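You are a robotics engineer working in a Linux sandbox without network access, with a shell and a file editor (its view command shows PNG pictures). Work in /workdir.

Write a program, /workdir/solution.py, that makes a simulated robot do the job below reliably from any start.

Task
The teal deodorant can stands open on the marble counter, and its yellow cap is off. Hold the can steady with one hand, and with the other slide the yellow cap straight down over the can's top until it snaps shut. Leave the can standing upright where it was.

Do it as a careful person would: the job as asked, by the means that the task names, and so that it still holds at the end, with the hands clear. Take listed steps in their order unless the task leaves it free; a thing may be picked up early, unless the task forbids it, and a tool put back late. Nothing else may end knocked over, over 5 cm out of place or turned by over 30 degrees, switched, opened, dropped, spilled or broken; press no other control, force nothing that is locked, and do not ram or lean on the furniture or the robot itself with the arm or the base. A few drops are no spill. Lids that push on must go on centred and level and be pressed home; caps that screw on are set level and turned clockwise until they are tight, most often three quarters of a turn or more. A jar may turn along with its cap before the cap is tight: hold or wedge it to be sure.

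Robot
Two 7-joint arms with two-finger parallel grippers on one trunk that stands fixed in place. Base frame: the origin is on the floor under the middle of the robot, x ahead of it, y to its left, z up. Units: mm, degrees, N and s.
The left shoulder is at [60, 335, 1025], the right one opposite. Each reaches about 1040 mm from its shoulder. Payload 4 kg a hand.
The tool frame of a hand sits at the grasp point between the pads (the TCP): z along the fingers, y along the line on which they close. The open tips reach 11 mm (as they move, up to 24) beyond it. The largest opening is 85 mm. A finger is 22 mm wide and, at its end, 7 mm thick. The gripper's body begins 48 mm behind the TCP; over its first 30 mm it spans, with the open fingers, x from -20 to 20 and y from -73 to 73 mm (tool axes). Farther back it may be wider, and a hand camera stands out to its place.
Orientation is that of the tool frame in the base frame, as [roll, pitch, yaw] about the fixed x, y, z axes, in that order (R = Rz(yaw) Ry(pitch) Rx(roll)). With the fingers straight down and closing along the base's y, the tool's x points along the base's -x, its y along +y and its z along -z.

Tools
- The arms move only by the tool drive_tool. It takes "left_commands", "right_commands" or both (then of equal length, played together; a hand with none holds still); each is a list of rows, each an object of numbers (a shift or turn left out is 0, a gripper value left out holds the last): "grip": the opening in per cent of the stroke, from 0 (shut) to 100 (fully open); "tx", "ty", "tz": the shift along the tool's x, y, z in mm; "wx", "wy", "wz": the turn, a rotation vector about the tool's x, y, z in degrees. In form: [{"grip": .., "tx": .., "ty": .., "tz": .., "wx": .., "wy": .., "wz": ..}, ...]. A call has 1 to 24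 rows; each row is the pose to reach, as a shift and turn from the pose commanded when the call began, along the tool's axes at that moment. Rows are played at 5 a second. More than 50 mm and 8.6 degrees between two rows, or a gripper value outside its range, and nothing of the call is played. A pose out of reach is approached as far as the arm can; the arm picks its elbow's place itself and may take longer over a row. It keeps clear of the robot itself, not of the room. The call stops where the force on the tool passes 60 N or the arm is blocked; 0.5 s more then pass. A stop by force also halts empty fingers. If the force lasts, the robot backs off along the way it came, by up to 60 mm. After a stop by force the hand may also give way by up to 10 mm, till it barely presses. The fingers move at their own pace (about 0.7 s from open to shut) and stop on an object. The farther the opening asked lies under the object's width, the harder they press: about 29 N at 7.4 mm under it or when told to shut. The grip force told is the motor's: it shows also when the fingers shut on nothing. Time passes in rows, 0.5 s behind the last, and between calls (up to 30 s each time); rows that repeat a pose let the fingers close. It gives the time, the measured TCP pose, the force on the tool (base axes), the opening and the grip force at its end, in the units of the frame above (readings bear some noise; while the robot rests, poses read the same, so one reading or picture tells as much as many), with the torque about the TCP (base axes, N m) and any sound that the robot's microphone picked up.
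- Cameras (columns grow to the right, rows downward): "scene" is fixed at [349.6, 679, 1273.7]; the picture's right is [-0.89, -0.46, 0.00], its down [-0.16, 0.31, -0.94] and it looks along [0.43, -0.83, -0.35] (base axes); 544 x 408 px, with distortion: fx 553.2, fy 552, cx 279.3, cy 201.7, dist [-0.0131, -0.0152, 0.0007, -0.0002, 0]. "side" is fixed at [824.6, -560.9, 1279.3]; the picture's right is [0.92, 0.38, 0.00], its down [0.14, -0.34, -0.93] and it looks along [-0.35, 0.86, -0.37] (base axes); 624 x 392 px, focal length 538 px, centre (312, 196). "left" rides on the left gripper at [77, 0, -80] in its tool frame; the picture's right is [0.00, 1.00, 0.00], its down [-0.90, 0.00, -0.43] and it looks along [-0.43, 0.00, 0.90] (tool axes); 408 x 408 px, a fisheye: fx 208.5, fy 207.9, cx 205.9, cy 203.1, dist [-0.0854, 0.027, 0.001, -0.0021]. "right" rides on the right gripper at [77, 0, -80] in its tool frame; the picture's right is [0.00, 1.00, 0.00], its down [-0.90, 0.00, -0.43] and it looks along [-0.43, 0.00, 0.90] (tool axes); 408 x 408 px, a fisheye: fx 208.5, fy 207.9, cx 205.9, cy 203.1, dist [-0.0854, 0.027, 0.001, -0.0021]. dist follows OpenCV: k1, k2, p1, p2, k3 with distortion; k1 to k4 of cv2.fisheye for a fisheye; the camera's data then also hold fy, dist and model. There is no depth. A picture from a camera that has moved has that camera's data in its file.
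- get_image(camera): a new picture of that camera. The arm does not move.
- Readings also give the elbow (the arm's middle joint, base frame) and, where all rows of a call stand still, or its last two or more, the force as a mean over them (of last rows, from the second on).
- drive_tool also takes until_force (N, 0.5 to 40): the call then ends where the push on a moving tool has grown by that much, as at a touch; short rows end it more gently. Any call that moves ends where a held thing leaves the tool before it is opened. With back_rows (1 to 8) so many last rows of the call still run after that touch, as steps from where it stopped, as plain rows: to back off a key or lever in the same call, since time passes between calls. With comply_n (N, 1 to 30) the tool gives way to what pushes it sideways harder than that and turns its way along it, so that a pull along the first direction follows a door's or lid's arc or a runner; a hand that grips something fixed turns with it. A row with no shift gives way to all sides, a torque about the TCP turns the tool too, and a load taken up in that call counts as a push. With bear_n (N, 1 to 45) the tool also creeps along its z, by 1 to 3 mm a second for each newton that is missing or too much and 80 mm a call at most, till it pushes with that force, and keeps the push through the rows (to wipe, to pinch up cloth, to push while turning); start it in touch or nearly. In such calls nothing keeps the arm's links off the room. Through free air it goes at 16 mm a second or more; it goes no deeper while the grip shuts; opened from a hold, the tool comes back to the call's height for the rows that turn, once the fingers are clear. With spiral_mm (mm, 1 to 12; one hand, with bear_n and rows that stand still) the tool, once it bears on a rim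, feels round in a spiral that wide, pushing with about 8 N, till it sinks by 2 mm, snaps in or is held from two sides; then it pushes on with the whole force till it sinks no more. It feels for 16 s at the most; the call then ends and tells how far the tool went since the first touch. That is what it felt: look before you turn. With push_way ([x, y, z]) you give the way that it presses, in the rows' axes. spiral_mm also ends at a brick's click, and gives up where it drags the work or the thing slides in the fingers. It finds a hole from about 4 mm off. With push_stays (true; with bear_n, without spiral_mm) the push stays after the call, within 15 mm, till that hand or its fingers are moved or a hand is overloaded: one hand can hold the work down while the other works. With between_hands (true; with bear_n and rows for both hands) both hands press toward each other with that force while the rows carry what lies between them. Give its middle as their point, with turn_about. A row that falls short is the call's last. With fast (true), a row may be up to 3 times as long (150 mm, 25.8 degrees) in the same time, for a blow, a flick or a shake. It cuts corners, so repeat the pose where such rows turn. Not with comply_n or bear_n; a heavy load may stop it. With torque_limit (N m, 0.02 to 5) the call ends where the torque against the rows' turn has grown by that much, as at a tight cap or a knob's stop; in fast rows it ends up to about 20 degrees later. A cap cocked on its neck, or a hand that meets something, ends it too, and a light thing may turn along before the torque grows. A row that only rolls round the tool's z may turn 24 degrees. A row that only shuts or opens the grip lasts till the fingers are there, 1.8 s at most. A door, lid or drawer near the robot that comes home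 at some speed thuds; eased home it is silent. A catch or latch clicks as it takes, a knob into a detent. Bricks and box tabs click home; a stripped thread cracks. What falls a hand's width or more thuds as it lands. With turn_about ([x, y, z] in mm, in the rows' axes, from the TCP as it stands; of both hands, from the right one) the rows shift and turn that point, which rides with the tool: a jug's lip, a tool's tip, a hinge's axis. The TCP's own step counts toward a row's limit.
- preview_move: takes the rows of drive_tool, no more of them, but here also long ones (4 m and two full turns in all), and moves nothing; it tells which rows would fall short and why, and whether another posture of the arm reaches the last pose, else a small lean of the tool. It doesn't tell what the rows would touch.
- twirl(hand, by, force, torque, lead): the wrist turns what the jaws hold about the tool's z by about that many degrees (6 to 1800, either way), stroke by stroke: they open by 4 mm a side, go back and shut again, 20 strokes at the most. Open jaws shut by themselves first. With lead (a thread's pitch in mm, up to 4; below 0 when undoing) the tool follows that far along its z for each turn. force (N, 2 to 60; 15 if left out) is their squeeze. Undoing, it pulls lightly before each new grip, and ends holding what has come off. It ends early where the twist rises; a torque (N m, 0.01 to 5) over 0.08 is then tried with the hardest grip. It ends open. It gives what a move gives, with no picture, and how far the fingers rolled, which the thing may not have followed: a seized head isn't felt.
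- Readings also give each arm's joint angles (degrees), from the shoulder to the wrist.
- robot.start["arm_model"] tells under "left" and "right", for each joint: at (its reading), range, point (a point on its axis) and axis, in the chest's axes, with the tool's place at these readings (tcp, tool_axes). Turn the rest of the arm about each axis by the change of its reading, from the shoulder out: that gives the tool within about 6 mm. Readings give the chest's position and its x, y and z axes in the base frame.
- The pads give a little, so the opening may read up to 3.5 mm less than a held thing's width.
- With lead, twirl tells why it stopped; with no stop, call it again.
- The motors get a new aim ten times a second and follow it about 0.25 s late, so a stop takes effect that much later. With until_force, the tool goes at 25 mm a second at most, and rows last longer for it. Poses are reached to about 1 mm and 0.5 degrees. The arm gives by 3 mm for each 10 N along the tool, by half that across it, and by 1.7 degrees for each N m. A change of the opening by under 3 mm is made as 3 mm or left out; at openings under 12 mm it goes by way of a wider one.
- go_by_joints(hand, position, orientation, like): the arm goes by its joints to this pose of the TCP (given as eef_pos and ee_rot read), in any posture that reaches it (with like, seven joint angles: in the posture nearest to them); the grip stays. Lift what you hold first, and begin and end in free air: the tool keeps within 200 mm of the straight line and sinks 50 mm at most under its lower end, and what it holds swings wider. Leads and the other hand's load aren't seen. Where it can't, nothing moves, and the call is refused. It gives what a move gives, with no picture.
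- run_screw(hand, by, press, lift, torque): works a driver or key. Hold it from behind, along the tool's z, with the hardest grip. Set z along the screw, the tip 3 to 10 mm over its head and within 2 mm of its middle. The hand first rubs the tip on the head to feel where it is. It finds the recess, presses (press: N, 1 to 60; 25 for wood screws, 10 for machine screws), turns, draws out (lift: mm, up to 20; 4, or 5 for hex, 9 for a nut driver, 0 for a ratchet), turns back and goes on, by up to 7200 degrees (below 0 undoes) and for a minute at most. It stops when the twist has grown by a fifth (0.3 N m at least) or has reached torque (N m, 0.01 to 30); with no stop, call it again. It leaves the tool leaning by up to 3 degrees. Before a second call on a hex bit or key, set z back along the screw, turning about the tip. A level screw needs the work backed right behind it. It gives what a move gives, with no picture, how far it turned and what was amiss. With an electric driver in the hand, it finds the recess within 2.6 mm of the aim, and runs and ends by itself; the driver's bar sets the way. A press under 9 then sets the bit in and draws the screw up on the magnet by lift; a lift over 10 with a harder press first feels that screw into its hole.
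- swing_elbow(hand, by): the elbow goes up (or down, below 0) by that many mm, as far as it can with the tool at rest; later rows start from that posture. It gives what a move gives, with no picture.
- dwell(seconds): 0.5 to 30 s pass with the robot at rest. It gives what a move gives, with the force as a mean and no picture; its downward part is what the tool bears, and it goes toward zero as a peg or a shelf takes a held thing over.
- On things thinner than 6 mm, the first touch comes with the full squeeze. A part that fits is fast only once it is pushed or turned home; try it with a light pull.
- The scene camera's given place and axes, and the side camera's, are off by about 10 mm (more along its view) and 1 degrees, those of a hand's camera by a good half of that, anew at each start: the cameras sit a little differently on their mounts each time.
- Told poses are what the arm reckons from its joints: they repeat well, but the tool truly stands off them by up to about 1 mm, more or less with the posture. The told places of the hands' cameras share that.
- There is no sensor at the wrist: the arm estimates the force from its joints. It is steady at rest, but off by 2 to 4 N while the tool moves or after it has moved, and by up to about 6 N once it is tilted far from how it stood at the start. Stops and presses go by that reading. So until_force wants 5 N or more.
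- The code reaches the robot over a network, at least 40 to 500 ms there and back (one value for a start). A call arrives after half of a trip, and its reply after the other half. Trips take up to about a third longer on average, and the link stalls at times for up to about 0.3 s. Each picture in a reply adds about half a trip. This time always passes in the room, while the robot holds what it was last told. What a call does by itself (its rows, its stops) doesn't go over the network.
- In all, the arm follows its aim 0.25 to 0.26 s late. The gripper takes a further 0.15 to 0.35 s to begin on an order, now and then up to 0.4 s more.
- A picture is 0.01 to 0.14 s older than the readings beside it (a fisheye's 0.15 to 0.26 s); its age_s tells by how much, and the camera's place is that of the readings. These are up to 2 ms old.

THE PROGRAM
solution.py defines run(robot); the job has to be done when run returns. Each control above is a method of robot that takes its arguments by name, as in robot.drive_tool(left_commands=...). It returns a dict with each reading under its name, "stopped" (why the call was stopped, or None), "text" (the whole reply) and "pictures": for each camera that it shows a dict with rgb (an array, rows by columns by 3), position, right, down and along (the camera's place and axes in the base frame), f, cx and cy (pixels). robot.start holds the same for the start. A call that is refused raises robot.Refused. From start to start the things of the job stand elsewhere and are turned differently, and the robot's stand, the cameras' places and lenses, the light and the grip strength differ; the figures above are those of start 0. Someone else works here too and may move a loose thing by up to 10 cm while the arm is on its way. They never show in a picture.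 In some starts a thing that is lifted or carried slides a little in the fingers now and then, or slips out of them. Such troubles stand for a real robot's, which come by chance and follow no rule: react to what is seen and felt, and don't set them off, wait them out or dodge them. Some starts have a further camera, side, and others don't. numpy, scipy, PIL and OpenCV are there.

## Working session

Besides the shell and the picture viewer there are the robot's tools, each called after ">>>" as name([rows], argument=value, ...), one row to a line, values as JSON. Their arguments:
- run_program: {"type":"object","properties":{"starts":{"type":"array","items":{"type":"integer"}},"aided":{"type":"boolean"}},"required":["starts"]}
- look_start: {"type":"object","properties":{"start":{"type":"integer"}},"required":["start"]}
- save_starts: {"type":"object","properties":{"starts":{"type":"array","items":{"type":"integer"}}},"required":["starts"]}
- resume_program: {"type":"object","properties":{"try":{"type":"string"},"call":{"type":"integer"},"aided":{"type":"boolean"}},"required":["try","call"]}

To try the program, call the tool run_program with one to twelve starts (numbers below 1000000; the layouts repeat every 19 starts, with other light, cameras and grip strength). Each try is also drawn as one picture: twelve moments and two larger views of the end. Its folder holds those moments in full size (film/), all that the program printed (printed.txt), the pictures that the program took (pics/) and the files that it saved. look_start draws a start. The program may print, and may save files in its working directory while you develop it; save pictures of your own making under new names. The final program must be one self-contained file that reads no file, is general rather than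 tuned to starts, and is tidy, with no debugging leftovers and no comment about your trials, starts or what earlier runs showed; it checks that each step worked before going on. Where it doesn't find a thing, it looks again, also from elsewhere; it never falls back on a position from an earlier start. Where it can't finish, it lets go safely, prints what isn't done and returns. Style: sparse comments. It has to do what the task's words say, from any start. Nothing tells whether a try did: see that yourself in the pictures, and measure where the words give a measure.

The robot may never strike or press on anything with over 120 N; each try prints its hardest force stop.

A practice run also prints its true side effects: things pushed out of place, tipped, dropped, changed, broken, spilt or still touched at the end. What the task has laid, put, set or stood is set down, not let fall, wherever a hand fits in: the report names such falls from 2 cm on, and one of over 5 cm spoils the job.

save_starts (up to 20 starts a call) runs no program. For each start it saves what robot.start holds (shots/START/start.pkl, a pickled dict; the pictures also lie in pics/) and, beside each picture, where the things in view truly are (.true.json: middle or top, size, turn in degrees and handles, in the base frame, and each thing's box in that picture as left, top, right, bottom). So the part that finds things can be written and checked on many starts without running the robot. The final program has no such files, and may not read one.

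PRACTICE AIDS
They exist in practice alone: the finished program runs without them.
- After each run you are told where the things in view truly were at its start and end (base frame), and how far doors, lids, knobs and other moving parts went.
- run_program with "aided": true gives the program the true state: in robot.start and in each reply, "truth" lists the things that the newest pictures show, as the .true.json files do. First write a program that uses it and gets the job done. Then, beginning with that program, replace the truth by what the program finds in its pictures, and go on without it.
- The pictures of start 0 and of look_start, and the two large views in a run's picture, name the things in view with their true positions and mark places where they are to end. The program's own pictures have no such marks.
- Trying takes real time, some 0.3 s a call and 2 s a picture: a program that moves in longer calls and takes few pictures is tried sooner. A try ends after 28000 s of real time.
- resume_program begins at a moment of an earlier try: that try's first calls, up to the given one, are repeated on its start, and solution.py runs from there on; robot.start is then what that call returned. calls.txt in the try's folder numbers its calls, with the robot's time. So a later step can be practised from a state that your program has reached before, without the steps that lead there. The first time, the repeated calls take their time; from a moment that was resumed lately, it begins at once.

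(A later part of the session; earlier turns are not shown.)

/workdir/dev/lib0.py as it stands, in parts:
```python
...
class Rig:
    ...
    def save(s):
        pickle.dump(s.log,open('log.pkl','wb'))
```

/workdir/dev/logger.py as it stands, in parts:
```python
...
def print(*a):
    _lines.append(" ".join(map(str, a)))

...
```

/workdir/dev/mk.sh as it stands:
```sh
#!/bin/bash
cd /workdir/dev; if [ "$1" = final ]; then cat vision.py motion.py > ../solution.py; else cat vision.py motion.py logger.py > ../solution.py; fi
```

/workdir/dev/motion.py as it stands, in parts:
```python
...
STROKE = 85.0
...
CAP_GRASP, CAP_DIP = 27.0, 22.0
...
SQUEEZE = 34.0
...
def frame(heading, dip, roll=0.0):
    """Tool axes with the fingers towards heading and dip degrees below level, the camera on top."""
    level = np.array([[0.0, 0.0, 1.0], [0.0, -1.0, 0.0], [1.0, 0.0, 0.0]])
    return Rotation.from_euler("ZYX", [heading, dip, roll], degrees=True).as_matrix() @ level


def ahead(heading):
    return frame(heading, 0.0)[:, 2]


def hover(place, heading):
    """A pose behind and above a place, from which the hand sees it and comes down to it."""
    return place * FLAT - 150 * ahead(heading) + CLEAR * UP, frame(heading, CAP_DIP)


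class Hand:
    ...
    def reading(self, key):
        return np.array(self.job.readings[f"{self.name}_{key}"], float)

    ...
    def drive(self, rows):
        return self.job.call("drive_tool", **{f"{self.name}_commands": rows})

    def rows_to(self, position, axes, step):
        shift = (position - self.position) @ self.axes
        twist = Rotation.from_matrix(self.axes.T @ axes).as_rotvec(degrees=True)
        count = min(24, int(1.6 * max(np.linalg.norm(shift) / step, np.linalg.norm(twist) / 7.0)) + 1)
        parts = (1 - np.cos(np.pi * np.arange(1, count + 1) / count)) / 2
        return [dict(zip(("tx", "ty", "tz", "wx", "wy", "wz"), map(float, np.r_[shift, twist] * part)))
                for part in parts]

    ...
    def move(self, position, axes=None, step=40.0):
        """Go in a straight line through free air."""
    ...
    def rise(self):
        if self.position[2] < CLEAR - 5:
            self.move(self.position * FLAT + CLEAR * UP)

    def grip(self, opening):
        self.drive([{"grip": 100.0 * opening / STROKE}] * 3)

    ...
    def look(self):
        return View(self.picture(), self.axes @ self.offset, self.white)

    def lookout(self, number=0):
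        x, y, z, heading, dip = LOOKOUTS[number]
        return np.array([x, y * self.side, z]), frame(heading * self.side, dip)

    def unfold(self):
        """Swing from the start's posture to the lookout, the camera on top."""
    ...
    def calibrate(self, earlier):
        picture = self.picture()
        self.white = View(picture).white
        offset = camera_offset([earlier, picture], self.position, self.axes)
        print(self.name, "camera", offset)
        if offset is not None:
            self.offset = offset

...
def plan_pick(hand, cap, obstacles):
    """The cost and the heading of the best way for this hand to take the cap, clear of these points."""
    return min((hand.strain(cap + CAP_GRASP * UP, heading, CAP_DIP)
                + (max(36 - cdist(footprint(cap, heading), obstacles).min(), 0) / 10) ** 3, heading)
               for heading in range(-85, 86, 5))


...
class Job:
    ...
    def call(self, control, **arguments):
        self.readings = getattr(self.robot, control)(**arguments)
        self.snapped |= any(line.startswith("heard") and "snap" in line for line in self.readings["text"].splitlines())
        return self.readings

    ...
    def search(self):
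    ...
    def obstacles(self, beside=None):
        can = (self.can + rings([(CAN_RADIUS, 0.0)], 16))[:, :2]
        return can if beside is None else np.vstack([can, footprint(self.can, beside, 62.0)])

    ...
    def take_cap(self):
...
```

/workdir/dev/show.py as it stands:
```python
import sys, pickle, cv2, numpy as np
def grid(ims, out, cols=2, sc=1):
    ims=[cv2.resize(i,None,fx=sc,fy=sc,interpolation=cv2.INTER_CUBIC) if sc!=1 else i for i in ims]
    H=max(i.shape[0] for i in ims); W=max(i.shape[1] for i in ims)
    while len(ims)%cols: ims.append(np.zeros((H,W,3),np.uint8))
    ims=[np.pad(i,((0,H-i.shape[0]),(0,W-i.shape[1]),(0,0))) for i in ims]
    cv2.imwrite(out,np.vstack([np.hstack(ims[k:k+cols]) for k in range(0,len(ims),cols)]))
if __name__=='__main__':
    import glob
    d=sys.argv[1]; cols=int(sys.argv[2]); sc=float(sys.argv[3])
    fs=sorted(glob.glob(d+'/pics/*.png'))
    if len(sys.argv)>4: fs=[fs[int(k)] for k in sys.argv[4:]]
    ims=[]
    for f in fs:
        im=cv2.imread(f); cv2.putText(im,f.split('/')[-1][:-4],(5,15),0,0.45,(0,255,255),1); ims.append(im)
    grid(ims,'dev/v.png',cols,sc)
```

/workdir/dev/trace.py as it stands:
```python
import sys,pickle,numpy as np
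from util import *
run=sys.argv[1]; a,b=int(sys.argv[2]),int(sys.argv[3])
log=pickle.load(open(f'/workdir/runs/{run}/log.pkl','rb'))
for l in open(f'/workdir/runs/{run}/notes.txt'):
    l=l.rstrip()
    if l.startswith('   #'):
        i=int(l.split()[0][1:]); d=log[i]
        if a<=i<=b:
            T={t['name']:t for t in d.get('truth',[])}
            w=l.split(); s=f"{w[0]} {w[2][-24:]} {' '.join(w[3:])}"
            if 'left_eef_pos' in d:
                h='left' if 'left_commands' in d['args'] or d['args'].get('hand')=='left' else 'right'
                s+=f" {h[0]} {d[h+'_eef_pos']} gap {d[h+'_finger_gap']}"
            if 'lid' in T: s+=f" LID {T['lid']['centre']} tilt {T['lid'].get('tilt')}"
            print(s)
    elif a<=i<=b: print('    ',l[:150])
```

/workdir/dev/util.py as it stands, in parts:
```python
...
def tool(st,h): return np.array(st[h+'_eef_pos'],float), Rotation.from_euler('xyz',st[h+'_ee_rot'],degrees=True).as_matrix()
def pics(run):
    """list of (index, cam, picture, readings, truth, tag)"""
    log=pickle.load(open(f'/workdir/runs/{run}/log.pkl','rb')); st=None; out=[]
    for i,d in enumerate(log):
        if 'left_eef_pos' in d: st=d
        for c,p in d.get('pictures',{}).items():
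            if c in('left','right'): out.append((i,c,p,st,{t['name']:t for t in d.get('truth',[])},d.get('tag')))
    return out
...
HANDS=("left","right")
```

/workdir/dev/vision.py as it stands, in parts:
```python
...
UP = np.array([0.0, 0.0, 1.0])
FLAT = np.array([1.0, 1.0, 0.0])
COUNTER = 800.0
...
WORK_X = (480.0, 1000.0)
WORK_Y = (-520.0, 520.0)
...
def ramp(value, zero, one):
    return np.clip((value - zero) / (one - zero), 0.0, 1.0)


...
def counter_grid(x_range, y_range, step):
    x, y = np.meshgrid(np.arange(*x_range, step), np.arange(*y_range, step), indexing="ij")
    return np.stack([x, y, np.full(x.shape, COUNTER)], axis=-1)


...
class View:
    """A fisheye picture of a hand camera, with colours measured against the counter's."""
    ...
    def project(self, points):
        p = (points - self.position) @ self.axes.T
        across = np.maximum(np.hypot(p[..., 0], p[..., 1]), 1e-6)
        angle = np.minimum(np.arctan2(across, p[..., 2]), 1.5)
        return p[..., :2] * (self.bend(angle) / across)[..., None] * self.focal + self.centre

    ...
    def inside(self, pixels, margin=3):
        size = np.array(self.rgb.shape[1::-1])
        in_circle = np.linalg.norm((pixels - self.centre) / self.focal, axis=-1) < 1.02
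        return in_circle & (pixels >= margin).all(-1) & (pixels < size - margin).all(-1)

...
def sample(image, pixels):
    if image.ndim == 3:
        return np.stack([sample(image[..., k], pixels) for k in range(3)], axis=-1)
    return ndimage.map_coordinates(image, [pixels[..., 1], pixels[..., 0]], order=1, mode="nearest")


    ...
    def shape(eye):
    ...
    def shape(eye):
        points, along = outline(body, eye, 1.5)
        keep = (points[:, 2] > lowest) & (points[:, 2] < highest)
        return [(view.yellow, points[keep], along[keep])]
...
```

```bash
cd /workdir/dev && ls ../runs | tr '\n' ' '; grep -n "left the tool" ../runs/010_start33/notes.txt | cut -c1-100; python trace.py 010_start33 43 62 | cut -c1-230; cat lib0.py | head -60
```

```text
002_start0 003_start0 004_start0 005_start0 006_start0 007_start1 007_start10 007_start11 007_start12 007_start13 007_start14 007_start16 007_start17 007_start21 007_start7 008_start0 008_start1 008_start16 009_start11 009_start12 009_start13 009_start16 009_start17 009_start2 009_start3 009_start4 009_start5 009_start9 010_start19 010_start20 010_start22 010_start23 010_start24 010_start25 010_start26 010_start27 010_start29 010_start31 010_start33 010_start34 011_start35 011_start36 011_start37 011_start38 011_start39 011_start40 011_start41 011_start42 011_start43 011_start44 011_start45 011_start46 67:   #45 drive_tool attempt>lower_cap>move>go 63.8 stopped in row 5 (right hand): the held thing le
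68:Starting over: the right hand fell 86 mm short (stopped in row 5 (right hand): the held thing lef
#43 pt>take_cap>rise>move>go 61.8 r [810.8, -78.0, 1010.8] gap 45.6 LID [810.0, -80.0, 1005.0] tilt 0
#44 check_cap>watch_cap>look  LID [810.0, -81.0, 1005.0] tilt 0
     watch [ 0.3 -0.4 -0.4] 0.92 gap 45.6
#45 ttempt>lower_cap>move>go 63.8 stopped in row 5 (right hand): the held thing left the tool; the commanded pose is now the measured one heard: thud r [839.1, -8.3, 1012.4] gap 33.8 LID [759.0, -249.0, 826.0] tilt 91
     Starting over: the right hand fell 86 mm short (stopped in row 5 (right hand): the held thing left the tool; the commanded pose is now the measured on
#46 elease_cap>back_off>grip 65.7 heard: thud, thud r [839.1, -8.8, 1012.3] gap 68.0
#47 elease_cap>back_off>grip 67.3 r [839.1, -8.8, 1012.4] gap 84.7
#48 let_go>back_off>grip 69.2 l [873.0, 72.7, 858.7] gap 85.1
#49 let_go>back_off>move>go 71.2 l [808.4, 150.0, 859.4] gap 85.1
#50 go>back_off>rise>move>go 73.2 l [808.4, 149.5, 1009.3] gap 85.1
#51 attempt>search>move>go 76.6 l [540.4, 329.9, 1059.4] gap 85.1
#52 attempt>search>move>go 80.9 r [539.4, -329.5, 1060.0] gap 84.7
#53 attempt>search>look 
#54 attempt>search>look 
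     search [874.8  79.7 800. ] None
#55 attempt>search>move>go 86.3 l [599.9, 189.8, 1109.6] gap 85.1
#56 attempt>search>move>go 90.4 r [600.6, -189.6, 1110.4] gap 84.7
#57 attempt>search>look 
#58 attempt>search>look 
     search [874.9  75.5 800. ] None
#59 attempt>search>move>go 93.7 l [620.1, 400.8, 1090.1] gap 85.1
#60 attempt>search>move>go 96.1 r [620.5, -399.8, 1089.9] gap 84.7
#61 attempt>search>look 
#62 attempt>search>look 
     search [874.5  78.6 800. ] None
     Starting over: the cap isn't in sight.
import numpy as np, pickle, time
from scipy.spatial.transform import Rotation as Rot

def frame(az, dip, roll=0.0):
    """tool axes: z points at azimuth az, dip below level; roll 0 = camera on top"""
    base = np.array([[0,0,1],[0,-1,0],[1,0,0]],float)
    return Rot.from_euler('z',az,degrees=True).as_matrix() @ Rot.from_euler('y',dip,degrees=True).as_matrix() @ base @ Rot.from_euler('z',roll,degrees=True).as_matrix()

class Rig:
    def __init__(s, robot):
        s.r=robot; s.st=robot.start; s.log=[]
    def pose(s,h):
        return np.array(s.st[h+'_eef_pos'],float), Rot.from_euler('xyz',s.st[h+'_ee_rot'],degrees=True).as_matrix()
    def call(s,name,tag='',**k):
        t=time.time()
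        r=getattr(s.r,name)(**k)
        if 'left_eef_pos' in r: s.st=r
        d={a:b for a,b in r.items()}
        d['tag']=tag; d['call']=name
        s.log.append(d)
        print(len(s.log)-1,name,tag,'%.1fs'%(time.time()-t),'clock',r.get('clock'),'stopped',r.get('stopped'),list(r.get('pictures',{}).keys()))
        return r
    def show(s,h):
        print('   ',h,*[s.st[h+k] for k in ('_eef_pos','_ee_rot','_contact_force','_finger_gap','_grip_force','_joint angles','_elbow')])
    def rows(s,h,p,R,step=40,grip=None,n=None):
        p0,R0=s.pose(h)
        d=R0.T@(np.array(p)-p0); w=Rot.from_matrix(R0.T@R).as_rotvec(degrees=True)
        n=n or max(1,int(np.ceil(max(np.linalg.norm(d)/step,np.linalg.norm(w)/8))))
        out=[]
        for i in range(1,n+1):
            f=i/n
            row=dict(zip(('tx','ty','tz','wx','wy','wz'),map(float,np.r_[d*f,w*f])))
            if grip is not None: row['grip']=grip
            out.append(row)
        return out
    def move(s,h,p,R=None,tag='',step=40,grip=None,**k):
        if R is None: R=s.pose(h)[1]
        r=s.call('drive_tool',tag,**{h+'_commands':s.rows(h,p,R,step,grip)},**k)
        s.show(h); return r
    def grip(s,h,g,tag='',n=4):
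        r=s.call('drive_tool',tag,**{h+'_commands':[{'grip':g}]*n}); s.show(h); return r
    def joints(s,h,p,R,like=None,tag=''):
        k={} if like is None else {'like':like}
        r=s.call('go_by_joints',tag,hand=h,position=[float(v) for v in p],orientation=[float(v) for v in Rot.from_matrix(R).as_euler('xyz',degrees=True)],**k)
        s.show(h); return r
    def pic(s,c,tag=''):
        return s.call('get_image',tag,camera=c)
    def save(s):
        pickle.dump(s.log,open('log.pkl','wb'))
```

```bash
cd /workdir/dev && cp motion.py motion_v2.py && cat > x_drop.py <<'EOF'


def _lid(job):
    for cam in ("scene", "left", "right"):
        r = job.robot.get_image(camera=cam)
        for t in r.get("truth", []):
            if t["name"] == "lid":
                return t
    return None

class Drop(Job):
    def work(self):
        for hand in self.hands:
            hand.unfold()
        for hand in self.hands:
            hand.calibrate(self.robot.start["pictures"][hand.name])
        rng = np.random.default_rng(int(self.robot.start["right_eef_pos"][0] * 10))
        out = []
        for n in range(5):
            self.search()
            self.capper, self.holder = self.hands[::-1]
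            self.over = 20
            self.take_cap()
            h = rng.choice([60, 110, 170])
            p = self.capper.position
            self.capper.move(p + h * UP)
            side = rng.choice([0, 1])
            d = (ahead(self.pick + rng.choice([0, 180])) * 60 * side + UP * 40 * (1 - side))
            rows = self.capper.rows_to(self.capper.position + d, self.capper.axes, 15.0)
            for r in rows: r["grip"] = 100.0
            self.capper.drive(rows)
            self.carried = None
            a = _lid(self)
            self.call("dwell", seconds=6)
            b = _lid(self)
            s = f"h{h} side{side} from {np.round(p[:2])} -> " + " / ".join("gone" if t is None else f"{t['centre']} tilt {t['tilt']}" for t in (a, b))
            print("DROP", s); out.append(s)
            self.capper.rise()
            if b is None or b["tilt"] > 10: break
        return "dropped"

def run(robot):
    print(Drop(robot).work())
EOF
cat vision.py motion.py x_drop.py logger.py > ../solution.py
```

```text
(no output)
```

>>> run_program(starts=[0,2,3,7,12,14], aided=true)

```text
start 0: the program ran to its end; ended at 67 s after 32 calls; force stops 0; side effects: none; picture: runs/012_start0/film.png
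truly, at the start (base frame, mm): deodorant can middle [733.0, 214.0, 877.0], turned -165.0 degrees; lid middle [710.0, -80.0, 821.0], turned -90.0 degrees; rust remover trigger middle [883.0, -49.0, 1025.0], turned to -0.0 degrees (shut 0.0, open 20.0)
truly, at the end (base frame, mm): deodorant can middle [733.0, 214.0, 877.0], turned -165.0 degrees; rust remover trigger middle [883.0, -49.0, 1025.0], turned to -0.0 degrees (shut 0.0, open 20.0); lid middle [674.0, -63.0, 824.0], turned -110.0 degrees; rust remover middle [875.0, -85.0, 935.0], turned -102.0 degrees; surface cleaner trigger middle [911.0, -185.0, 1025.0], turned to -0.0 degrees (shut 0.0, open 20.0); surface cleaner middle [900.0, -220.0, 935.0], turned -108.0 degrees; glass cleaner trigger middle [919.0, -329.0, 1025.0], turned to -0.0 degrees (shut 0.0, open 20.0); glass cleaner middle [900.0, -360.0, 935.0], turned -122.0 degrees; sponge middle [1020.0, -130.0, 816.0]; toothbrush middle [1040.0, -320.0, 808.0], turned -82.0 degrees
truly, parts that move: rust remover trigger turns from 0 (shut) to 20 (open) degrees: -0 at the start, -0 to -0 on the way, -0 at the end; glass cleaner trigger turns from 0 (shut) to 20 (open) degrees: -0 at the start, -0 to -0 on the way, -0 at the end; basin downlight switch turns from -5 (shut) to 5 (open) degrees: 5 at the start, 5 to 5 on the way, 5 at the end; surface cleaner trigger turns from 0 (shut) to 20 (open) degrees: -0 at the start, -0 to -0 on the way, -0 at the end; room lights switch turns from -5 (shut) to 5 (open) degrees: 5 at the start, 5 to 5 on the way, 5 at the end; top drawer unit drawer slides from 0 (shut) to 333 (open) mm: 0 at the start, 0 to 0 on the way, 0 at the end; second drawer unit drawer slides from 0 (shut) to 333 (open) mm: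 0 at the start, 0 to 0 on the way, 0 at the end
dropped

start 2: the program ran to its end; ended at 64 s after 35 calls; force stops 0; side effects: deodorant can/cap on the floor; deodorant can/cap was dropped, not set down; picture: runs/012_start2/film.png
truly, at the start (base frame, mm): deodorant can middle [802.0, 63.0, 877.0], turned -123.0 degrees
truly, at the end (base frame, mm): deodorant can middle [802.0, 63.0, 877.0], turned -123.0 degrees; rust remover trigger middle [983.0, -49.0, 1025.0], turned to -0.0 degrees (shut 0.0, open 20.0); rust remover middle [975.0, -85.0, 935.0], turned -102.0 degrees; surface cleaner trigger middle [1011.0, -185.0, 1025.0], turned to -0.0 degrees (shut 0.0, open 20.0); surface cleaner middle [1000.0, -220.0, 935.0], turned -108.0 degrees; glass cleaner trigger middle [1019.0, -329.0, 1025.0], turned to -0.0 degrees (shut 0.0, open 20.0); sponge middle [1120.0, -130.0, 816.0]; glass cleaner middle [1000.0, -360.0, 935.0], turned -122.0 degrees; top drawer unit drawer middle [832.0, -262.0, 657.0], slid to 0.0 (shut 0.0, open 333.0); toothbrush middle [1140.0, -320.0, 808.0], turned -82.0 degrees; nail brush middle [1250.0, -140.0, 817.0], turned -75.0 degrees
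truly, parts that move: room lights switch turns from -5 (shut) to 5 (open) degrees: 5 at the start, 5 to 5 on the way, 5 at the end; basin downlight switch turns from -5 (shut) to 5 (open) degrees: 5 at the start, 5 to 5 on the way, 5 at the end; glass cleaner trigger turns from 0 (shut) to 20 (open) degrees: -0 at the start, -0 to -0 on the way, -0 at the end; rust remover trigger turns from 0 (shut) to 20 (open) degrees: -0 at the start, -0 to -0 on the way, -0 at the end; surface cleaner trigger turns from 0 (shut) to 20 (open) degrees: -0 at the start, -0 to -0 on the way, -0 at the end; top drawer unit drawer slides from 0 (shut) to 333 (open) mm: 0 at the start, 0 to 0 on the way, 0 at the end; second drawer unit drawer slides from 0 (shut) to 333 (open) mm: 0 at the start, 0 to 0 on the way, 0 at the end
dropped

start 3: the program ran to its end; ended at 115 s after 78 calls; force stops 0; side effects: none; picture: runs/012_start3/film.png
truly, at the start (base frame, mm): deodorant can middle [799.0, 169.0, 877.0], turned -11.0 degrees
truly, at the end (base frame, mm): deodorant can middle [799.0, 169.0, 877.0], turned -11.0 degrees; rust remover trigger middle [983.0, -49.0, 1025.0], turned to -0.0 degrees (shut 0.0, open 20.0); rust remover middle [975.0, -85.0, 935.0], turned -102.0 degrees; lid middle [906.0, -42.0, 821.0], turned -59.0 degrees; surface cleaner trigger middle [1011.0, -185.0, 1025.0], turned to -0.0 degrees (shut 0.0, open 20.0); surface cleaner middle [1000.0, -220.0, 935.0], turned -108.0 degrees; glass cleaner trigger middle [1019.0, -329.0, 1025.0], turned to -0.0 degrees (shut 0.0, open 20.0); glass cleaner middle [1000.0, -360.0, 935.0], turned -122.0 degrees; sponge middle [1120.0, -130.0, 816.0]; top drawer unit drawer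 middle [832.0, -263.0, 657.0], slid to 0.0 (shut 0.0, open 333.0)
truly, parts that move: room lights switch turns from -5 (shut) to 5 (open) degrees: 5 at the start, 5 to 5 on the way, 5 at the end; basin downlight switch turns from -5 (shut) to 5 (open) degrees: 5 at the start, 5 to 5 on the way, 5 at the end; glass cleaner trigger turns from 0 (shut) to 20 (open) degrees: -0 at the start, -0 to -0 on the way, -0 at the end; surface cleaner trigger turns from 0 (shut) to 20 (open) degrees: -0 at the start, -0 to -0 on the way, -0 at the end; rust remover trigger turns from 0 (shut) to 20 (open) degrees: -0 at the start, -0 to -0 on the way, -0 at the end; top drawer unit drawer slides from 0 (shut) to 333 (open) mm: 0 at the start, 0 to 0 on the way, 0 at the end; second drawer unit drawer slides from 0 (shut) to 333 (open) mm: 0 at the start, 0 to 0 on the way, 0 at the end
dropped

start 7: the program ran to its end; ended at 134 s after 99 calls; force stops 0; side effects: deodorant can/cap was dropped, not set down; picture: runs/012_start7/film.png
truly, at the start (base frame, mm): deodorant can middle [733.0, 41.0, 877.0], turned -141.0 degrees
truly, at the end (base frame, mm): deodorant can middle [733.0, 41.0, 877.0], turned -141.0 degrees; rust remover trigger middle [883.0, -49.0, 1025.0], turned to -0.0 degrees (shut 0.0, open 20.0); rust remover middle [875.0, -85.0, 935.0], turned -102.0 degrees; surface cleaner trigger middle [911.0, -185.0, 1025.0], turned to -0.0 degrees (shut 0.0, open 20.0); lid middle [812.0, -100.0, 821.0], turned -104.0 degrees; surface cleaner middle [900.0, -220.0, 935.0], turned -108.0 degrees; glass cleaner trigger middle [919.0, -329.0, 1025.0], turned to -0.0 degrees (shut 0.0, open 20.0); glass cleaner middle [900.0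, -360.0, 935.0], turned -122.0 degrees; sponge middle [1020.0, -130.0, 816.0]
truly, parts that move: basin downlight switch turns from -5 (shut) to 5 (open) degrees: 5 at the start, 5 to 5 on the way, 5 at the end; surface cleaner trigger turns from 0 (shut) to 20 (open) degrees: -0 at the start, -0 to -0 on the way, -0 at the end; room lights switch turns from -5 (shut) to 5 (open) degrees: 5 at the start, 5 to 5 on the way, 5 at the end; rust remover trigger turns from 0 (shut) to 20 (open) degrees: -0 at the start, -0 to -0 on the way, -0 at the end; glass cleaner trigger turns from 0 (shut) to 20 (open) degrees: -0 at the start, -0 to -0 on the way, -0 at the end; top drawer unit drawer slides from 0 (shut) to 333 (open) mm: 0 at the start, 0 to 0 on the way, 0 at the end; second drawer unit drawer slides from 0 (shut) to 333 (open) mm: 0 at the start, 0 to 0 on the way, 0 at the end
dropped

start 12: the program ran to its end; ended at 113 s after 53 calls; force stops 0; side effects: none; picture: runs/012_start12/film.png
truly, at the start (base frame, mm): deodorant can middle [833.0, -86.0, 877.0], turned -40.0 degrees
truly, at the end (base frame, mm): deodorant can middle [833.0, -86.0, 877.0], turned -40.0 degrees; lid middle [670.0, -47.0, 821.0], turned -67.0 degrees; rust remover trigger middle [933.0, 1.0, 1025.0], turned to -0.0 degrees (shut 0.0, open 20.0); rust remover middle [925.0, -35.0, 935.0], turned -102.0 degrees; surface cleaner trigger middle [961.0, -135.0, 1025.0], turned to -0.0 degrees (shut 0.0, open 20.0); surface cleaner middle [950.0, -170.0, 935.0], turned -108.0 degrees; glass cleaner trigger middle [969.0, -279.0, 1025.0], turned to -0.0 degrees (shut 0.0, open 20.0); glass cleaner middle [950.0, -310.0, 935.0], turned -122.0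 degrees; top drawer unit drawer middle [782.0, -213.0, 657.0], slid to 0.0 (shut 0.0, open 333.0); sponge middle [1070.0, -80.0, 816.0]
truly, parts that move: basin downlight switch turns from -5 (shut) to 5 (open) degrees: 5 at the start, 5 to 5 on the way, 5 at the end; room lights switch turns from -5 (shut) to 5 (open) degrees: 5 at the start, 5 to 5 on the way, 5 at the end; glass cleaner trigger turns from 0 (shut) to 20 (open) degrees: -0 at the start, -0 to -0 on the way, -0 at the end; surface cleaner trigger turns from 0 (shut) to 20 (open) degrees: -0 at the start, -0 to -0 on the way, -0 at the end; rust remover trigger turns from 0 (shut) to 20 (open) degrees: -0 at the start, -0 to -0 on the way, -0 at the end; top drawer unit drawer slides from 0 (shut) to 333 (open) mm: 0 at the start, 0 to 0 on the way, 0 at the end; second drawer unit drawer slides from 0 (shut) to 333 (open) mm: 0 at the start, 0 to 0 on the way, 0 at the end
dropped

start 14: the program ran to its end; ended at 118 s after 77 calls; force stops 0; side effects: deodorant can/cap was dropped, not set down; picture: runs/012_start14/film.png
truly, at the start (base frame, mm): deodorant can middle [873.0, 70.0, 877.0], turned 54.0 degrees
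truly, at the end (base frame, mm): deodorant can middle [873.0, 70.0, 877.0], turned 54.0 degrees; rust remover trigger middle [983.0, -49.0, 1025.0], turned to -0.0 degrees (shut 0.0, open 20.0); rust remover middle [975.0, -85.0, 935.0], turned -102.0 degrees; lid middle [844.0, -51.0, 824.0], turned -57.0 degrees; surface cleaner trigger middle [1011.0, -185.0, 1025.0], turned to -0.0 degrees (shut 0.0, open 20.0); surface cleaner middle [1000.0, -220.0, 935.0], turned -108.0 degrees; glass cleaner trigger middle [1019.0, -329.0, 1025.0], turned to -0.0 degrees (shut 0.0, open 20.0); glass cleaner middle [1000.0, -360.0, 935.0], turned -122.0 degrees; sponge middle [1120.0, -130.0, 816.0]; top drawer unit drawer middle [832.0, -263.0, 657.0], slid to 0.0 (shut 0.0, open 333.0)
truly, parts that move: glass cleaner trigger turns from 0 (shut) to 20 (open) degrees: -0 at the start, -0 to -0 on the way, -0 at the end; surface cleaner trigger turns from 0 (shut) to 20 (open) degrees: -0 at the start, -0 to -0 on the way, -0 at the end; rust remover trigger turns from 0 (shut) to 20 (open) degrees: -0 at the start, -0 to -0 on the way, -0 at the end; top drawer unit drawer slides from 0 (shut) to 333 (open) mm: 0 at the start, 0 to 0 on the way, 0 at the end; second drawer unit drawer slides from 0 (shut) to 333 (open) mm: 0 at the start, 0 to 0 on the way, 0 at the end
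dropped
```

```bash
cd /workdir && grep -H -E "^DROP|Error|Trouble|DeadEnd" runs/012_start*/notes.txt | cut -c1-200
```

```text
runs/012_start0/notes.txt:DROP h110 side0 from [712. -78.] -> [674.0, -63.0, 824.0] tilt 90 / [674.0, -63.0, 824.0] tilt 90
runs/012_start12/notes.txt:DROP h170 side0 from [761. -29.] -> [758.0, -30.0, 821.0] tilt 0 / [758.0, -30.0, 821.0] tilt 0
runs/012_start12/notes.txt:DROP h60 side1 from [759. -28.] -> [670.0, -47.0, 821.0] tilt 180 / [670.0, -47.0, 821.0] tilt 180
runs/012_start14/notes.txt:DROP h170 side1 from [812. -81.] -> [819.0, -75.0, 821.0] tilt 0 / [819.0, -75.0, 821.0] tilt 0
runs/012_start14/notes.txt:DROP h60 side0 from [820. -75.] -> [818.0, -74.0, 821.0] tilt 0 / [818.0, -74.0, 821.0] tilt 0
runs/012_start14/notes.txt:DROP h170 side0 from [819. -75.] -> [844.0, -51.0, 824.0] tilt 90 / [844.0, -51.0, 824.0] tilt 90
runs/012_start2/notes.txt:DROP h170 side1 from [812. -80.] -> gone / gone
runs/012_start3/notes.txt:DROP h110 side0 from [812. -81.] -> [809.0, -81.0, 821.0] tilt 0 / [809.0, -81.0, 821.0] tilt 0
runs/012_start3/notes.txt:DROP h170 side0 from [810. -81.] -> [806.0, -81.0, 821.0] tilt 0 / [806.0, -81.0, 821.0] tilt 0
runs/012_start3/notes.txt:DROP h110 side0 from [808. -81.] -> [906.0, -42.0, 821.0] tilt 180 / [906.0, -42.0, 821.0] tilt 180
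runs/012_start7/notes.txt:DROP h110 side1 from [711. -80.] -> [699.0, -84.0, 821.0] tilt 0 / [699.0, -84.0, 821.0] tilt 0
runs/012_start7/notes.txt:DROP h170 side0 from [700. -84.] -> [698.0, -84.0, 821.0] tilt 0 / [698.0, -84.0, 821.0] tilt 0
runs/012_start7/notes.txt:DROP h170 side1 from [699. -84.] -> [703.0, -83.0, 821.0] tilt 0 / [703.0, -83.0, 821.0] tilt 0
runs/012_start7/notes.txt:DROP h170 side0 from [704. -84.] -> [812.0, -100.0, 821.0] tilt 180 / [812.0, -100.0, 821.0] tilt 180
```

```bash
cd /workdir/dev && cp motion_v2.py motion.py && ./mk.sh && cat > t9.py <<'EOF'
from util import *
import vision as V
ims=[]
for run in ('011_start35','011_start38','011_start40','011_start44'):
    P=[p for p in pics(run) if p[5] and 'search' in p[5]][:2]
    g=V.counter_grid((450,1050),(-600,600),4.0)[::-1,::-1]
    for i,c,p,st,T,tag in P:
        v=V.View(p); px=v.project(g); ins=v.inside(px)
        im=V.sample(v.rgb,px)*ins[...,None]
        ims.append(np.clip(im[...,::-1],0,255).astype(np.uint8))
    b=[V.sample(V.View(p[2]).colour,V.View(p[2]).project(g))*V.View(p[2]).inside(V.View(p[2]).project(g))[...,None] for p in P]
    m=np.minimum(*[V.ramp(np.abs(np.log(x+.02)).max(2),0.45,0.3) for x in b])
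    ims.append(np.dstack([m*255]*3).astype(np.uint8))
cv2.imwrite('v.png',np.vstack([np.hstack(ims[k:k+3]) for k in range(0,len(ims),3)]))
EOF
python t9.py
```

```text
(no output)
```

View /workdir/dev/v.png

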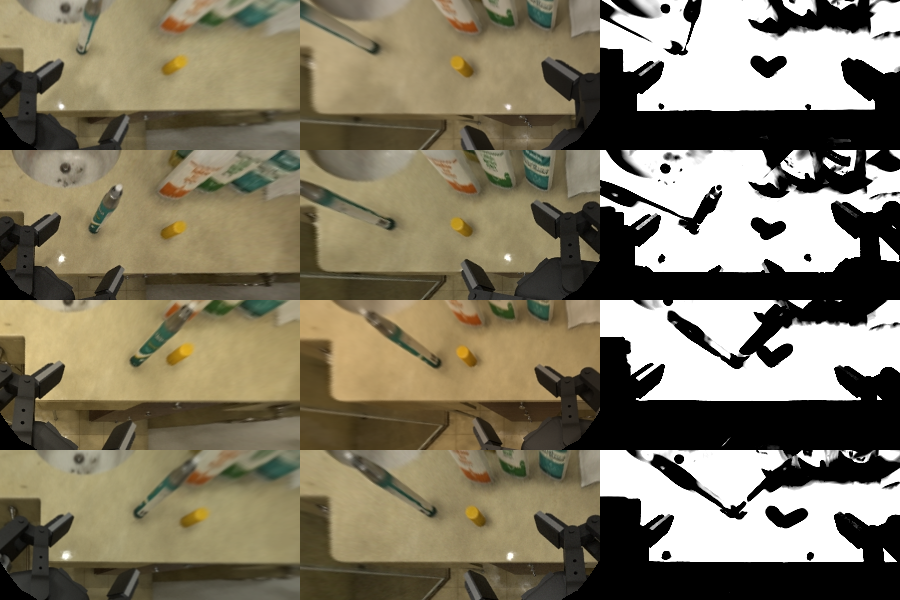

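```bash
cd /workdir/dev && python - <<'EOF'
import pickle
log=pickle.load(open('/workdir/runs/012_start0/log.pkl','rb'))
print([t for t in log[-1]['truth'] if t['name']=='lid'])
log=pickle.load(open('/workdir/runs/012_start14/log.pkl','rb'))
print([t for t in log[-1]['truth'] if t['name']=='lid'])
EOF
cat > x_tumble.py <<'EOF'


def free_spot(views, shoulder):
    grid = counter_grid(WORK_X, WORK_Y, 5.0)
    free = np.ones(grid.shape[:2], bool)
    for view in views:
        pixels = view.project(grid)
        free &= view.inside(pixels) & (np.abs(np.log(sample(view.colour, pixels) + 0.02)).max(-1) < 0.38)
    free = ndimage.binary_closing(free, iterations=4)
    spots = grid[5.0 * ndimage.distance_transform_edt(free) > 70]
    return spots[np.argmin(np.linalg.norm(spots - shoulder, axis=1))]

def _lid(job):
    for cam in ("right", "scene", "left"):
        r = job.robot.get_image(camera=cam)
        for t in r.get("truth", []):
            if t["name"] == "lid":
                return t
    return None

class Tumble(Job):
    def work(self):
        for hand in self.hands:
            hand.unfold()
        for hand in self.hands:
            hand.calibrate(self.robot.start["pictures"][hand.name])
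        rng = np.random.default_rng(int(self.robot.start["right_eef_pos"][0] * 10))
        self.search()
        self.capper, self.holder = self.hands[::-1]
        c = self.capper
        spot = free_spot([h.look() for h in self.hands], c.shoulder)
        print("SPOT", spot)
        axis = UP.copy()
        heading = plan_pick(c, self.cap, self.obstacles())[1]
        for n in range(4):
            c.move(*hover(self.cap, heading))
            A = frame(heading, CAP_DIP)
            for back in (100, 50, 0):
                c.move(self.cap + 25 * UP - back * A[:, 2], A, 15 + back / 5)
            c.grip(SQUEEZE)
            print("gap", c.reading("finger_gap"))
            heading = float(rng.uniform(-15, 50))
            c.move(c.position + 40 * UP)
            c.move(spot + 70 * UP, frame(heading, CAP_DIP))
            for dip in (60, 90):
                c.move(spot + 70 * UP, frame(heading, dip))
            print("joints", c.reading("joint angles"))
            c.move(spot + 33 * UP, step=15)
            c.grip(STROKE)
            c.move(spot + 100 * UP)
            c.move(*hover(spot, heading))
            t = _lid(self)
            axis = [ahead(heading), -UP, -ahead(heading), UP][n]
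            self.cap = np.array(t["centre"]) * FLAT + COUNTER * UP
            print("STATE", n, heading, t["centre"], t["tilt"], t["yaw"], axis)
            for h in (heading, heading + rng.uniform(-50, -20), heading + rng.uniform(15, 30)):
                c.move(*hover(self.cap, h)); c.look()
                A = frame(h, CAP_DIP)
                c.move(self.cap + CAP_GRASP * UP - 100 * A[:, 2], A); c.look(); c.rise()
            c.move(*c.lookout()); [h.look() for h in self.hands]
        return "tumbled"

def run(robot):
    print(Tumble(robot).work())
EOF
cat vision.py motion.py x_tumble.py logger.py > ../solution.py
```

```text
[{'name': 'lid', 'centre': [674.0, -63.0, 824.0], 'size': [48.0, 48.0, 43.0], 'yaw': -110.0, 'tilt': 90, 'foot_top_z': [790.0, 857.0]}]
[{'name': 'lid', 'centre': [844.0, -51.0, 824.0], 'size': [48.0, 48.0, 43.0], 'yaw': -57.0, 'tilt': 90, 'foot_top_z': [790.0, 857.0]}]
```

>>> run_program(starts=[0,3,17], aided=true)

```text
start 0: the program crashed; ended at 69 s after 29 calls; force stops 0; side effects: none; picture: runs/013_start0/film.png
truly, at the start (base frame, mm): deodorant can middle [733.0, 214.0, 877.0], turned -165.0 degrees; lid middle [710.0, -80.0, 821.0], turned -90.0 degrees; rust remover trigger middle [883.0, -49.0, 1025.0], turned to -0.0 degrees (shut 0.0, open 20.0)
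truly, at the end (base frame, mm): deodorant can middle [733.0, 214.0, 877.0], turned -165.0 degrees; lid middle [628.0, -308.0, 824.0], turned -80.0 degrees; glass cleaner middle [900.0, -360.0, 935.0], turned -122.0 degrees; top drawer unit drawer middle [732.0, -263.0, 657.0], slid to 0.0 (shut 0.0, open 333.0); glass cleaner trigger middle [919.0, -329.0, 1025.0], turned to -0.0 degrees (shut 0.0, open 20.0); surface cleaner middle [900.0, -220.0, 935.0], turned -108.0 degrees; surface cleaner trigger middle [911.0, -185.0, 1025.0], turned to -0.0 degrees (shut 0.0, open 20.0)
truly, parts that move: rust remover trigger turns from 0 (shut) to 20 (open) degrees: -0 at the start, -0 to -0 on the way, -0 at the end; glass cleaner trigger turns from 0 (shut) to 20 (open) degrees: -0 at the start, -0 to -0 on the way, -0 at the end; basin downlight switch turns from -5 (shut) to 5 (open) degrees: 5 at the start, 5 to 5 on the way, 5 at the end; surface cleaner trigger turns from 0 (shut) to 20 (open) degrees: -0 at the start, -0 to -0 on the way, -0 at the end; room lights switch turns from -5 (shut) to 5 (open) degrees: 5 at the start, 5 to 5 on the way, 5 at the end; top drawer unit drawer slides from 0 (shut) to 333 (open) mm: 0 at the start, 0 to 0 on the way, 0 at the end; second drawer unit drawer slides from 0 (shut) to 333 (open) mm: 0 at the start, 0 to 0 on the way, 0 at the end; right towel ring turns from 0 (shut) to 90 (open) degrees: 0 at the start, 0 to 0 on the way, 0 at the end
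Traceback (most recent call last):
  File "solution.py", line 865, in run
    _run(spy)
    ~~~~^^^^^
  File "solution.py", line 839, in run
    print
Traceback (most recent call last):
  File "solution.py", line 865, in run
    _run(spy)
    ~~~~^^^^^
  File "solution.py", line 839, in run
    print(Tumble(robot).work())
          ~~~~~~~~~~~~~~~~~~^^
  File "solution.py", line 826, in work
    c.move(*hover(spot, heading))
    ~~~~~~^^^^^^^^^^^^^^^^^^^^^^^
  File "solution.py", line 411, in move
    raise Trouble(f"the {self.name} hand fell {off:.0f} mm short ({reply['stopped']})")
<run_path>.Trouble: the right hand fell 28 mm short (None)

start 3: the program crashed; ended at 225 s after 144 calls; force stops 0; side effects: linen door1 is still touched; pressed on linen door1 with the arm or base; picture: runs/013_start3/film.png
truly, at the start (base frame, mm): deodorant can middle [799.0, 169.0, 877.0], turned -11.0 degrees
truly, at the end (base frame, mm): deodorant can middle [799.0, 169.0, 877.0], turned -11.0 degrees; lid middle [749.0, -275.0, 821.0], turned -24.0 degrees; glass cleaner middle [1000.0, -360.0, 935.0], turned -122.0 degrees; glass cleaner trigger middle [1019.0, -329.0, 1025.0], turned to -0.0 degrees (shut 0.0, open 20.0); surface cleaner middle [1000.0, -220.0, 935.0], turned -108.0 degrees; surface cleaner trigger middle [1011.0, -185.0, 1025.0], turned to -0.0 degrees (shut 0.0, open 20.0); top drawer unit drawer middle [832.0, -263.0, 657.0], slid to 0.0 (shut 0.0, open 333.0); room lights switch middle [654.0, -748.0, 1200.0], turned to 5.0 degrees (shut -5.0, open 5.0); basin downlight switch middle [740.0, -748.0, 1200.0], turned to 5.0 degrees (shut -5.0, open 5.0); right towel ring middle [598.0, -640.0, 657.0], turned to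 0.0 degrees (shut 0.0, open 90.0); rust remover middle [975.0, -85.0, 935.0], turned -102.0 degrees
truly, parts that move: room lights switch turns from -5 (shut) to 5 (open) degrees: 5 at the start, 5 to 5 on the way, 5 at the end; basin downlight switch turns from -5 (shut) to 5 (open) degrees: 5 at the start, 5 to 5 on the way, 5 at the end; glass cleaner trigger turns from 0 (shut) to 20 (open) degrees: -0 at the start, -0 to -0 on the way, -0 at the end; surface cleaner trigger turns from 0 (shut) to 20 (open) degrees: -0 at the start, -0 to -0 on the way, -0 at the end; rust remover trigger turns from 0 (shut) to 20 (open) degrees: -0 at the start, -0 to -0 on the way, -0 at the end; top drawer unit drawer slides from 0 (shut) to 333 (open) mm: 0 at the start, 0 to 0 on the way, 0 at the end; second drawer unit drawer slides from 0 (shut) to 333 (open) mm: 0 at the start, 0 to 0 on the way, 0 at the end; right towel ring turns from 0 (shut) to 90 (open) degrees: 0 at the start, 0 to 0 on the way, 0 at the end
Traceback (most recent call last):
  File "solution.py", line 865, in run
    _run(spy)
    ~~~~^^^^^
  File "solution.py", line 839, in run
    print
Traceback (most recent call last):
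  File "solution.py", line 865, in run
    _run(spy)
    ~~~~^^^^^
  File "solution.py", line 839, in run
    print(Tumble(robot).work())
          ~~~~~~~~~~~~~~~~~~^^
  File "solution.py", line 832, in work
    c.move(*hover(self.cap, h)); c.look()
    ~~~~~~^^^^^^^^^^^^^^^^^^^^^
  File "solution.py", line 411, in move
    raise Trouble(f"the {self.name} hand fell {off:.0f} mm short ({reply['stopped']})")
<run_path>.Trouble: the right hand fell 16 mm short (stopped in row 15 (right hand): the arm was blocked (upper arm on something outside); the commanded pose is now the measured one)

start 17: the program crashed; ended at 144 s after 78 calls; force stops 0; side effects: none; picture: runs/013_start17/film.png
truly, at the start (base frame, mm): deodorant can middle [854.0, 205.0, 877.0], turned -124.0 degrees
truly, at the end (base frame, mm): deodorant can middle [854.0, 205.0, 877.0], turned -124.0 degrees; lid middle [686.0, -318.0, 821.0], turned -92.0 degrees; glass cleaner middle [950.0, -360.0, 935.0], turned -122.0 degrees; glass cleaner trigger middle [969.0, -329.0, 1025.0], turned to -0.0 degrees (shut 0.0, open 20.0); surface cleaner middle [950.0, -220.0, 935.0], turned -108.0 degrees; top drawer unit drawer middle [782.0, -263.0, 657.0], slid to 0.0 (shut 0.0, open 333.0); surface cleaner trigger middle [961.0, -185.0, 1025.0], turned to -0.0 degrees (shut 0.0, open 20.0); rust remover middle [925.0, -85.0, 935.0], turned -102.0 degrees
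truly, parts that move: glass cleaner trigger turns from 0 (shut) to 20 (open) degrees: -0 at the start, -0 to -0 on the way, -0 at the end; basin downlight switch turns from -5 (shut) to 5 (open) degrees: 5 at the start, 5 to 5 on the way, 5 at the end; room lights switch turns from -5 (shut) to 5 (open) degrees: 5 at the start, 5 to 5 on the way, 5 at the end; surface cleaner trigger turns from 0 (shut) to 20 (open) degrees: -0 at the start, -0 to -0 on the way, -0 at the end; rust remover trigger turns from 0 (shut) to 20 (open) degrees: -0 at the start, -0 to -0 on the way, -0 at the end; top drawer unit drawer slides from 0 (shut) to 333 (open) mm: 0 at the start, 0 to 0 on the way, 0 at the end; second drawer unit drawer slides from 0 (shut) to 333 (open) mm: 0 at the start, 0 to 0 on the way, 0 at the end; right towel ring turns from 0 (shut) to 90 (open) degrees: 0 at the start, 0 to 0 on the way, 0 at the end
Traceback (most recent call last):
  File "solution.py", line 865, in run
    _run(spy)
    ~~~~^^^^^
  File "solution.py", line 839, in run
    print
Traceback (most recent call last):
  File "solution.py", line 865, in run
    _run(spy)
    ~~~~^^^^^
  File "solution.py", line 839, in run
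    print(Tumble(robot).work())
          ~~~~~~~~~~~~~~~~~~^^
  File "solution.py", line 832, in work
    c.move(*hover(self.cap, h)); c.look()
    ~~~~~~^^^^^^^^^^^^^^^^^^^^^
  File "solution.py", line 411, in move
    raise Trouble(f"the {self.name} hand fell {off:.0f} mm short ({reply['stopped']})")
<run_path>.Trouble: the right hand fell 27 mm short (None)
```

```bash
cd /workdir && grep -H -E "^SPOT|^STATE|^gap|^joints|Error|Trouble|DeadEnd|stopped" runs/013_start*/notes.txt | cut -c1-200
```

```text
runs/013_start0/notes.txt:SPOT [ 625. -305.  800.]
runs/013_start0/notes.txt:gap 45.2
runs/013_start0/notes.txt:joints [-16.2  49.3 -37.4  73.9  30.   66.6 -11.4]
runs/013_start0/notes.txt:    raise Trouble(f"the {self.name} hand fell {off:.0f} mm short ({reply['stopped']})")
runs/013_start0/notes.txt:<run_path>.Trouble: the right hand fell 28 mm short (None)
runs/013_start17/notes.txt:SPOT [ 675. -315.  800.]
runs/013_start17/notes.txt:gap 45.5
runs/013_start17/notes.txt:joints [  21.7   56.    48.8   62.9  140.   -76.6 -112.2]
runs/013_start17/notes.txt:STATE 0 46.10112205935196 [678.0, -316.0, 824.0] 90 -45.0 [0.7 0.7 0. ]
runs/013_start17/notes.txt:gap 45.2
runs/013_start17/notes.txt:joints [ 11.1  50.9  21.9  62.1 -17.8  70.   -3.7]
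runs/013_start17/notes.txt:STATE 1 -13.009833357013395 [686.0, -318.0, 821.0] 180 -92.0 [-0. -0. -1.]
runs/013_start17/notes.txt:    raise Trouble(f"the {self.name} hand fell {off:.0f} mm short ({reply['stopped']})")
runs/013_start17/notes.txt:<run_path>.Trouble: the right hand fell 27 mm short (None)
runs/013_start3/notes.txt:SPOT [ 735. -280.  800.]
runs/013_start3/notes.txt:gap 45.6
runs/013_start3/notes.txt:joints [ 2.4 61.2 -6.5 38.   5.8 81.4 -3.5]
runs/013_start3/notes.txt:STATE 0 3.105287492504033 [739.0, -302.0, 824.0] 90 -86.0 [1.  0.1 0. ]
runs/013_start3/notes.txt:gap 45.2
runs/013_start3/notes.txt:joints [ -2.   62.5 -22.5  37.9  20.   82.2  -2.3]
runs/013_start3/notes.txt:STATE 1 9.337538959027082 [744.0, -280.0, 821.0] 180 -115.0 [-0. -0. -1.]
runs/013_start3/notes.txt:gap 44.9
runs/013_start3/notes.txt:joints [ 1.9 60.8 -7.5 39.1  6.5 80.2  3.7]
runs/013_start3/notes.txt:STATE 2 10.481998568629173 [749.0, -278.0, 824.0] 90 -80.0 [-1.  -0.2 -0. ]
runs/013_start3/notes.txt:gap 45.2
runs/013_start3/notes.txt:joints [ -5.2  64.7 -36.3  37.2  32.4  84.4  18.6]
runs/013_start3/notes.txt:STATE 3 34.46973401750747 [749.0, -275.0, 821.0] 0 -24.0 [0. 0. 1.]
runs/013_start3/notes.txt:   #144 drive_tool move>go 224.6 stopped in row 15 (right hand): the arm was blocked (upper arm on something outside); the commanded pose is now the measured one 
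runs/013_start3/notes.txt:    raise Trouble(f"the {self.name} hand fell {off:.0f} mm short ({reply['stopped']})")
runs/013_start3/notes.txt:<run_path>.Trouble: the right hand fell 16 mm short (stopped in row 15 (right hand): the arm was blocked (upper arm on something outside); the commanded pose is now the measu
```

```bash
cd /workdir/dev && python - <<'EOF'
from util import *
np.set_printoptions(precision=0,suppress=True,linewidth=200)
for run,rng in (('013_start3',range(130,145)),('013_start0',range(25,30)),('013_start17',range(70,79))):
    log=pickle.load(open(f'/workdir/runs/{run}/log.pkl','rb')); print(run)
    for i in rng:
        d=log[i]
        if 'right_eef_pos' in d:
            p,R=tool(d,'right'); w=p-309*R[:,2]
            print(i,p,'head',round(np.degrees(np.arctan2(R[1,2],R[0,2]))),'reach',round(np.linalg.norm(w-[60,-335,1025])),'elbow',np.array(d['right_elbow']),np.array(d['right_joint angles']),d['right_contact_force'])
E={'left':[],'right':[]}
for f in glob.glob('/workdir/runs/01[01]_start*/log.pkl'):
    for d in pickle.load(open(f,'rb')):
        if 'right_eef_pos' in d:
            for h in HANDS:
                p,R=tool(d,h); w=p-309*R[:,2]
                E[h].append([*d[h+'_elbow'],np.linalg.norm(w-[60,335 if h=='left' else -335,1025]),*w])
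for h in HANDS: print(h,np.min(E[h],0),np.max(E[h],0))
EOF
python -c "
from PIL import Image
im=Image.open('/workdir/runs/013_start3/film.png'); print(im.size); im.thumbnail((1100,1100)); im.save('/workdir/dev/v.png')"
```

```text
013_start3
130 [ 735. -279.  900.] head 124 reach 702 elbow [ 433. -365. 1217.] [ -4.  63. -35.  34.  31.  88.  20.] [0.0, 1.1, -1.5]
131 [ 611. -364. 1010.] head 34 reach 381 elbow [ 128. -689. 1234.] [-78.  61. -80. 118.  28.   2.  40.] [-3.4, -0.8, -1.6]
133 [ 626. -360. 1009.] head 35 reach 392 elbow [ 143. -689. 1228.] [-75.  62. -79. 115.  28.   2.  40.] [-2.7, -1.1, -0.1]
135 [ 672. -328.  864.] head 35 reach 409 elbow [ 249. -688. 1138.] [-61.  75. -62. 112.  34. -14.  47.] [-2.0, -1.4, -0.6]
137 [ 672. -328. 1011.] head 34 reach 419 elbow [ 199. -660. 1246.] [-66.  59. -75. 110.  26.  -1.  38.] [-2.1, -0.8, -2.7]
138 [ 600. -254. 1010.] head -8 reach 301 elbow [ 245. -350. 1402.] [ -4.  27. -36. 134. -48. -60.  30.] [-4.7, -4.1, -3.6]
140 [ 659. -261.  863.] head -8 reach 338 elbow [ 405. -346. 1265.] [ -2.  56. -28. 127. -29. -78.  22.] [-3.1, -1.2, 0.6]
141 [ 657. -263.  865.] head -8 reach 335 elbow [ 404. -347. 1267.] [ -2.  55. -28. 128. -29. -78.  22.] [-2.9, -1.6, 0.0]
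143 [ 657. -263. 1010.] head -8 reach 347 elbow [ 268. -357. 1390.] [ -6.  30. -33. 126. -44. -55.  33.] [-4.3, -3.2, -1.8]
144 [ 674. -392. 1004.] head 52 reach 532 elbow [ 201. -717. 1113.] [-68.  79. -90.  86.  25.  41.  60.] [-3.5, 0.3, -1.5]
013_start0
25 [ 624. -305.  833.] head 102 reach 577 elbow [ 373. -426. 1289.] [-16.  52. -36.  77.  31.  62. -12.] [0.5, -0.1, 1.9]
26 [ 626. -305.  900.] head 57 reach 595 elbow [ 352. -420. 1314.] [-16.  47. -37.  72.  28.  70. -10.] [-0.5, 0.0, -0.2]
27 [ 501. -332.  994.] head 12 reach 235 elbow [  93. -443. 1429.] [-70.  17. -63. 145.  17. -27.   8.] [0.7, -1.7, -3.2]
28 [ 501. -332.  994.] head 12 reach 235 elbow [  93. -443. 1429.] [-70.  17. -63. 145.  17. -27.   8.] [0.7, -1.7, -3.2]
29 [ 501. -332.  994.] head 12 reach 235 elbow [  93. -443. 1429.] [-70.  17. -63. 145.  17. -27.   8.] [0.7, -1.6, -3.2]
013_start17
70 [ 595. -297. 1010.] head -13 reach 294 elbow [ 203. -275. 1417.] [ 23.  21.   3. 136. -42. -49.  15.] [-0.7, -0.2, 1.3]
71 [ 586. -206. 1009.] head -48 reach 489 elbow [ 244. -144. 1354.] [  46.   38.    2.   99. -108.  -75.   44.] [0.0, -0.5, 0.4]
73 [ 624. -249.  865.] head -49 reach 483 elbow [ 322. -106. 1266.] [ 42.  55.   5. 100. -99. -65.  28.] [0.4, -0.6, 1.4]
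75 [ 624. -249. 1010.] head -49 reach 492 elbow [ 262. -165. 1355.] [  40.   38.    4.   98. -105.  -70.   47.] [-0.8, 1.5, 0.6]
76 [ 557. -315. 1010.] head -6 reach 241 elbow [ 199. -368. 1420.] [-13.  20. -31. 145. -30. -57.  19.] [-0.7, 1.8, 1.3]
77 [ 557. -316. 1011.] head -6 reach 240 elbow [ 204. -390. 1416.] [-20.  22. -39. 145. -31. -58.  23.] [0.4, 1.4, 0.4]
78 [ 556. -317. 1010.] head -5 reach 238 elbow [ 209. -414. 1409.] [-27.  25. -48. 145. -32. -60.  27.] [0.0, 1.1, 0.5]
left [  60.  158. 1008.  307.  316.   62.  881.] [ 468.  720. 1446.  651.  688.  573. 1504.]
right [  64. -721. 1056.  280.  300. -519.  883.] [ 447.  -16. 1446.  699.  663.   41. 1496.]
(1280, 1000)
```

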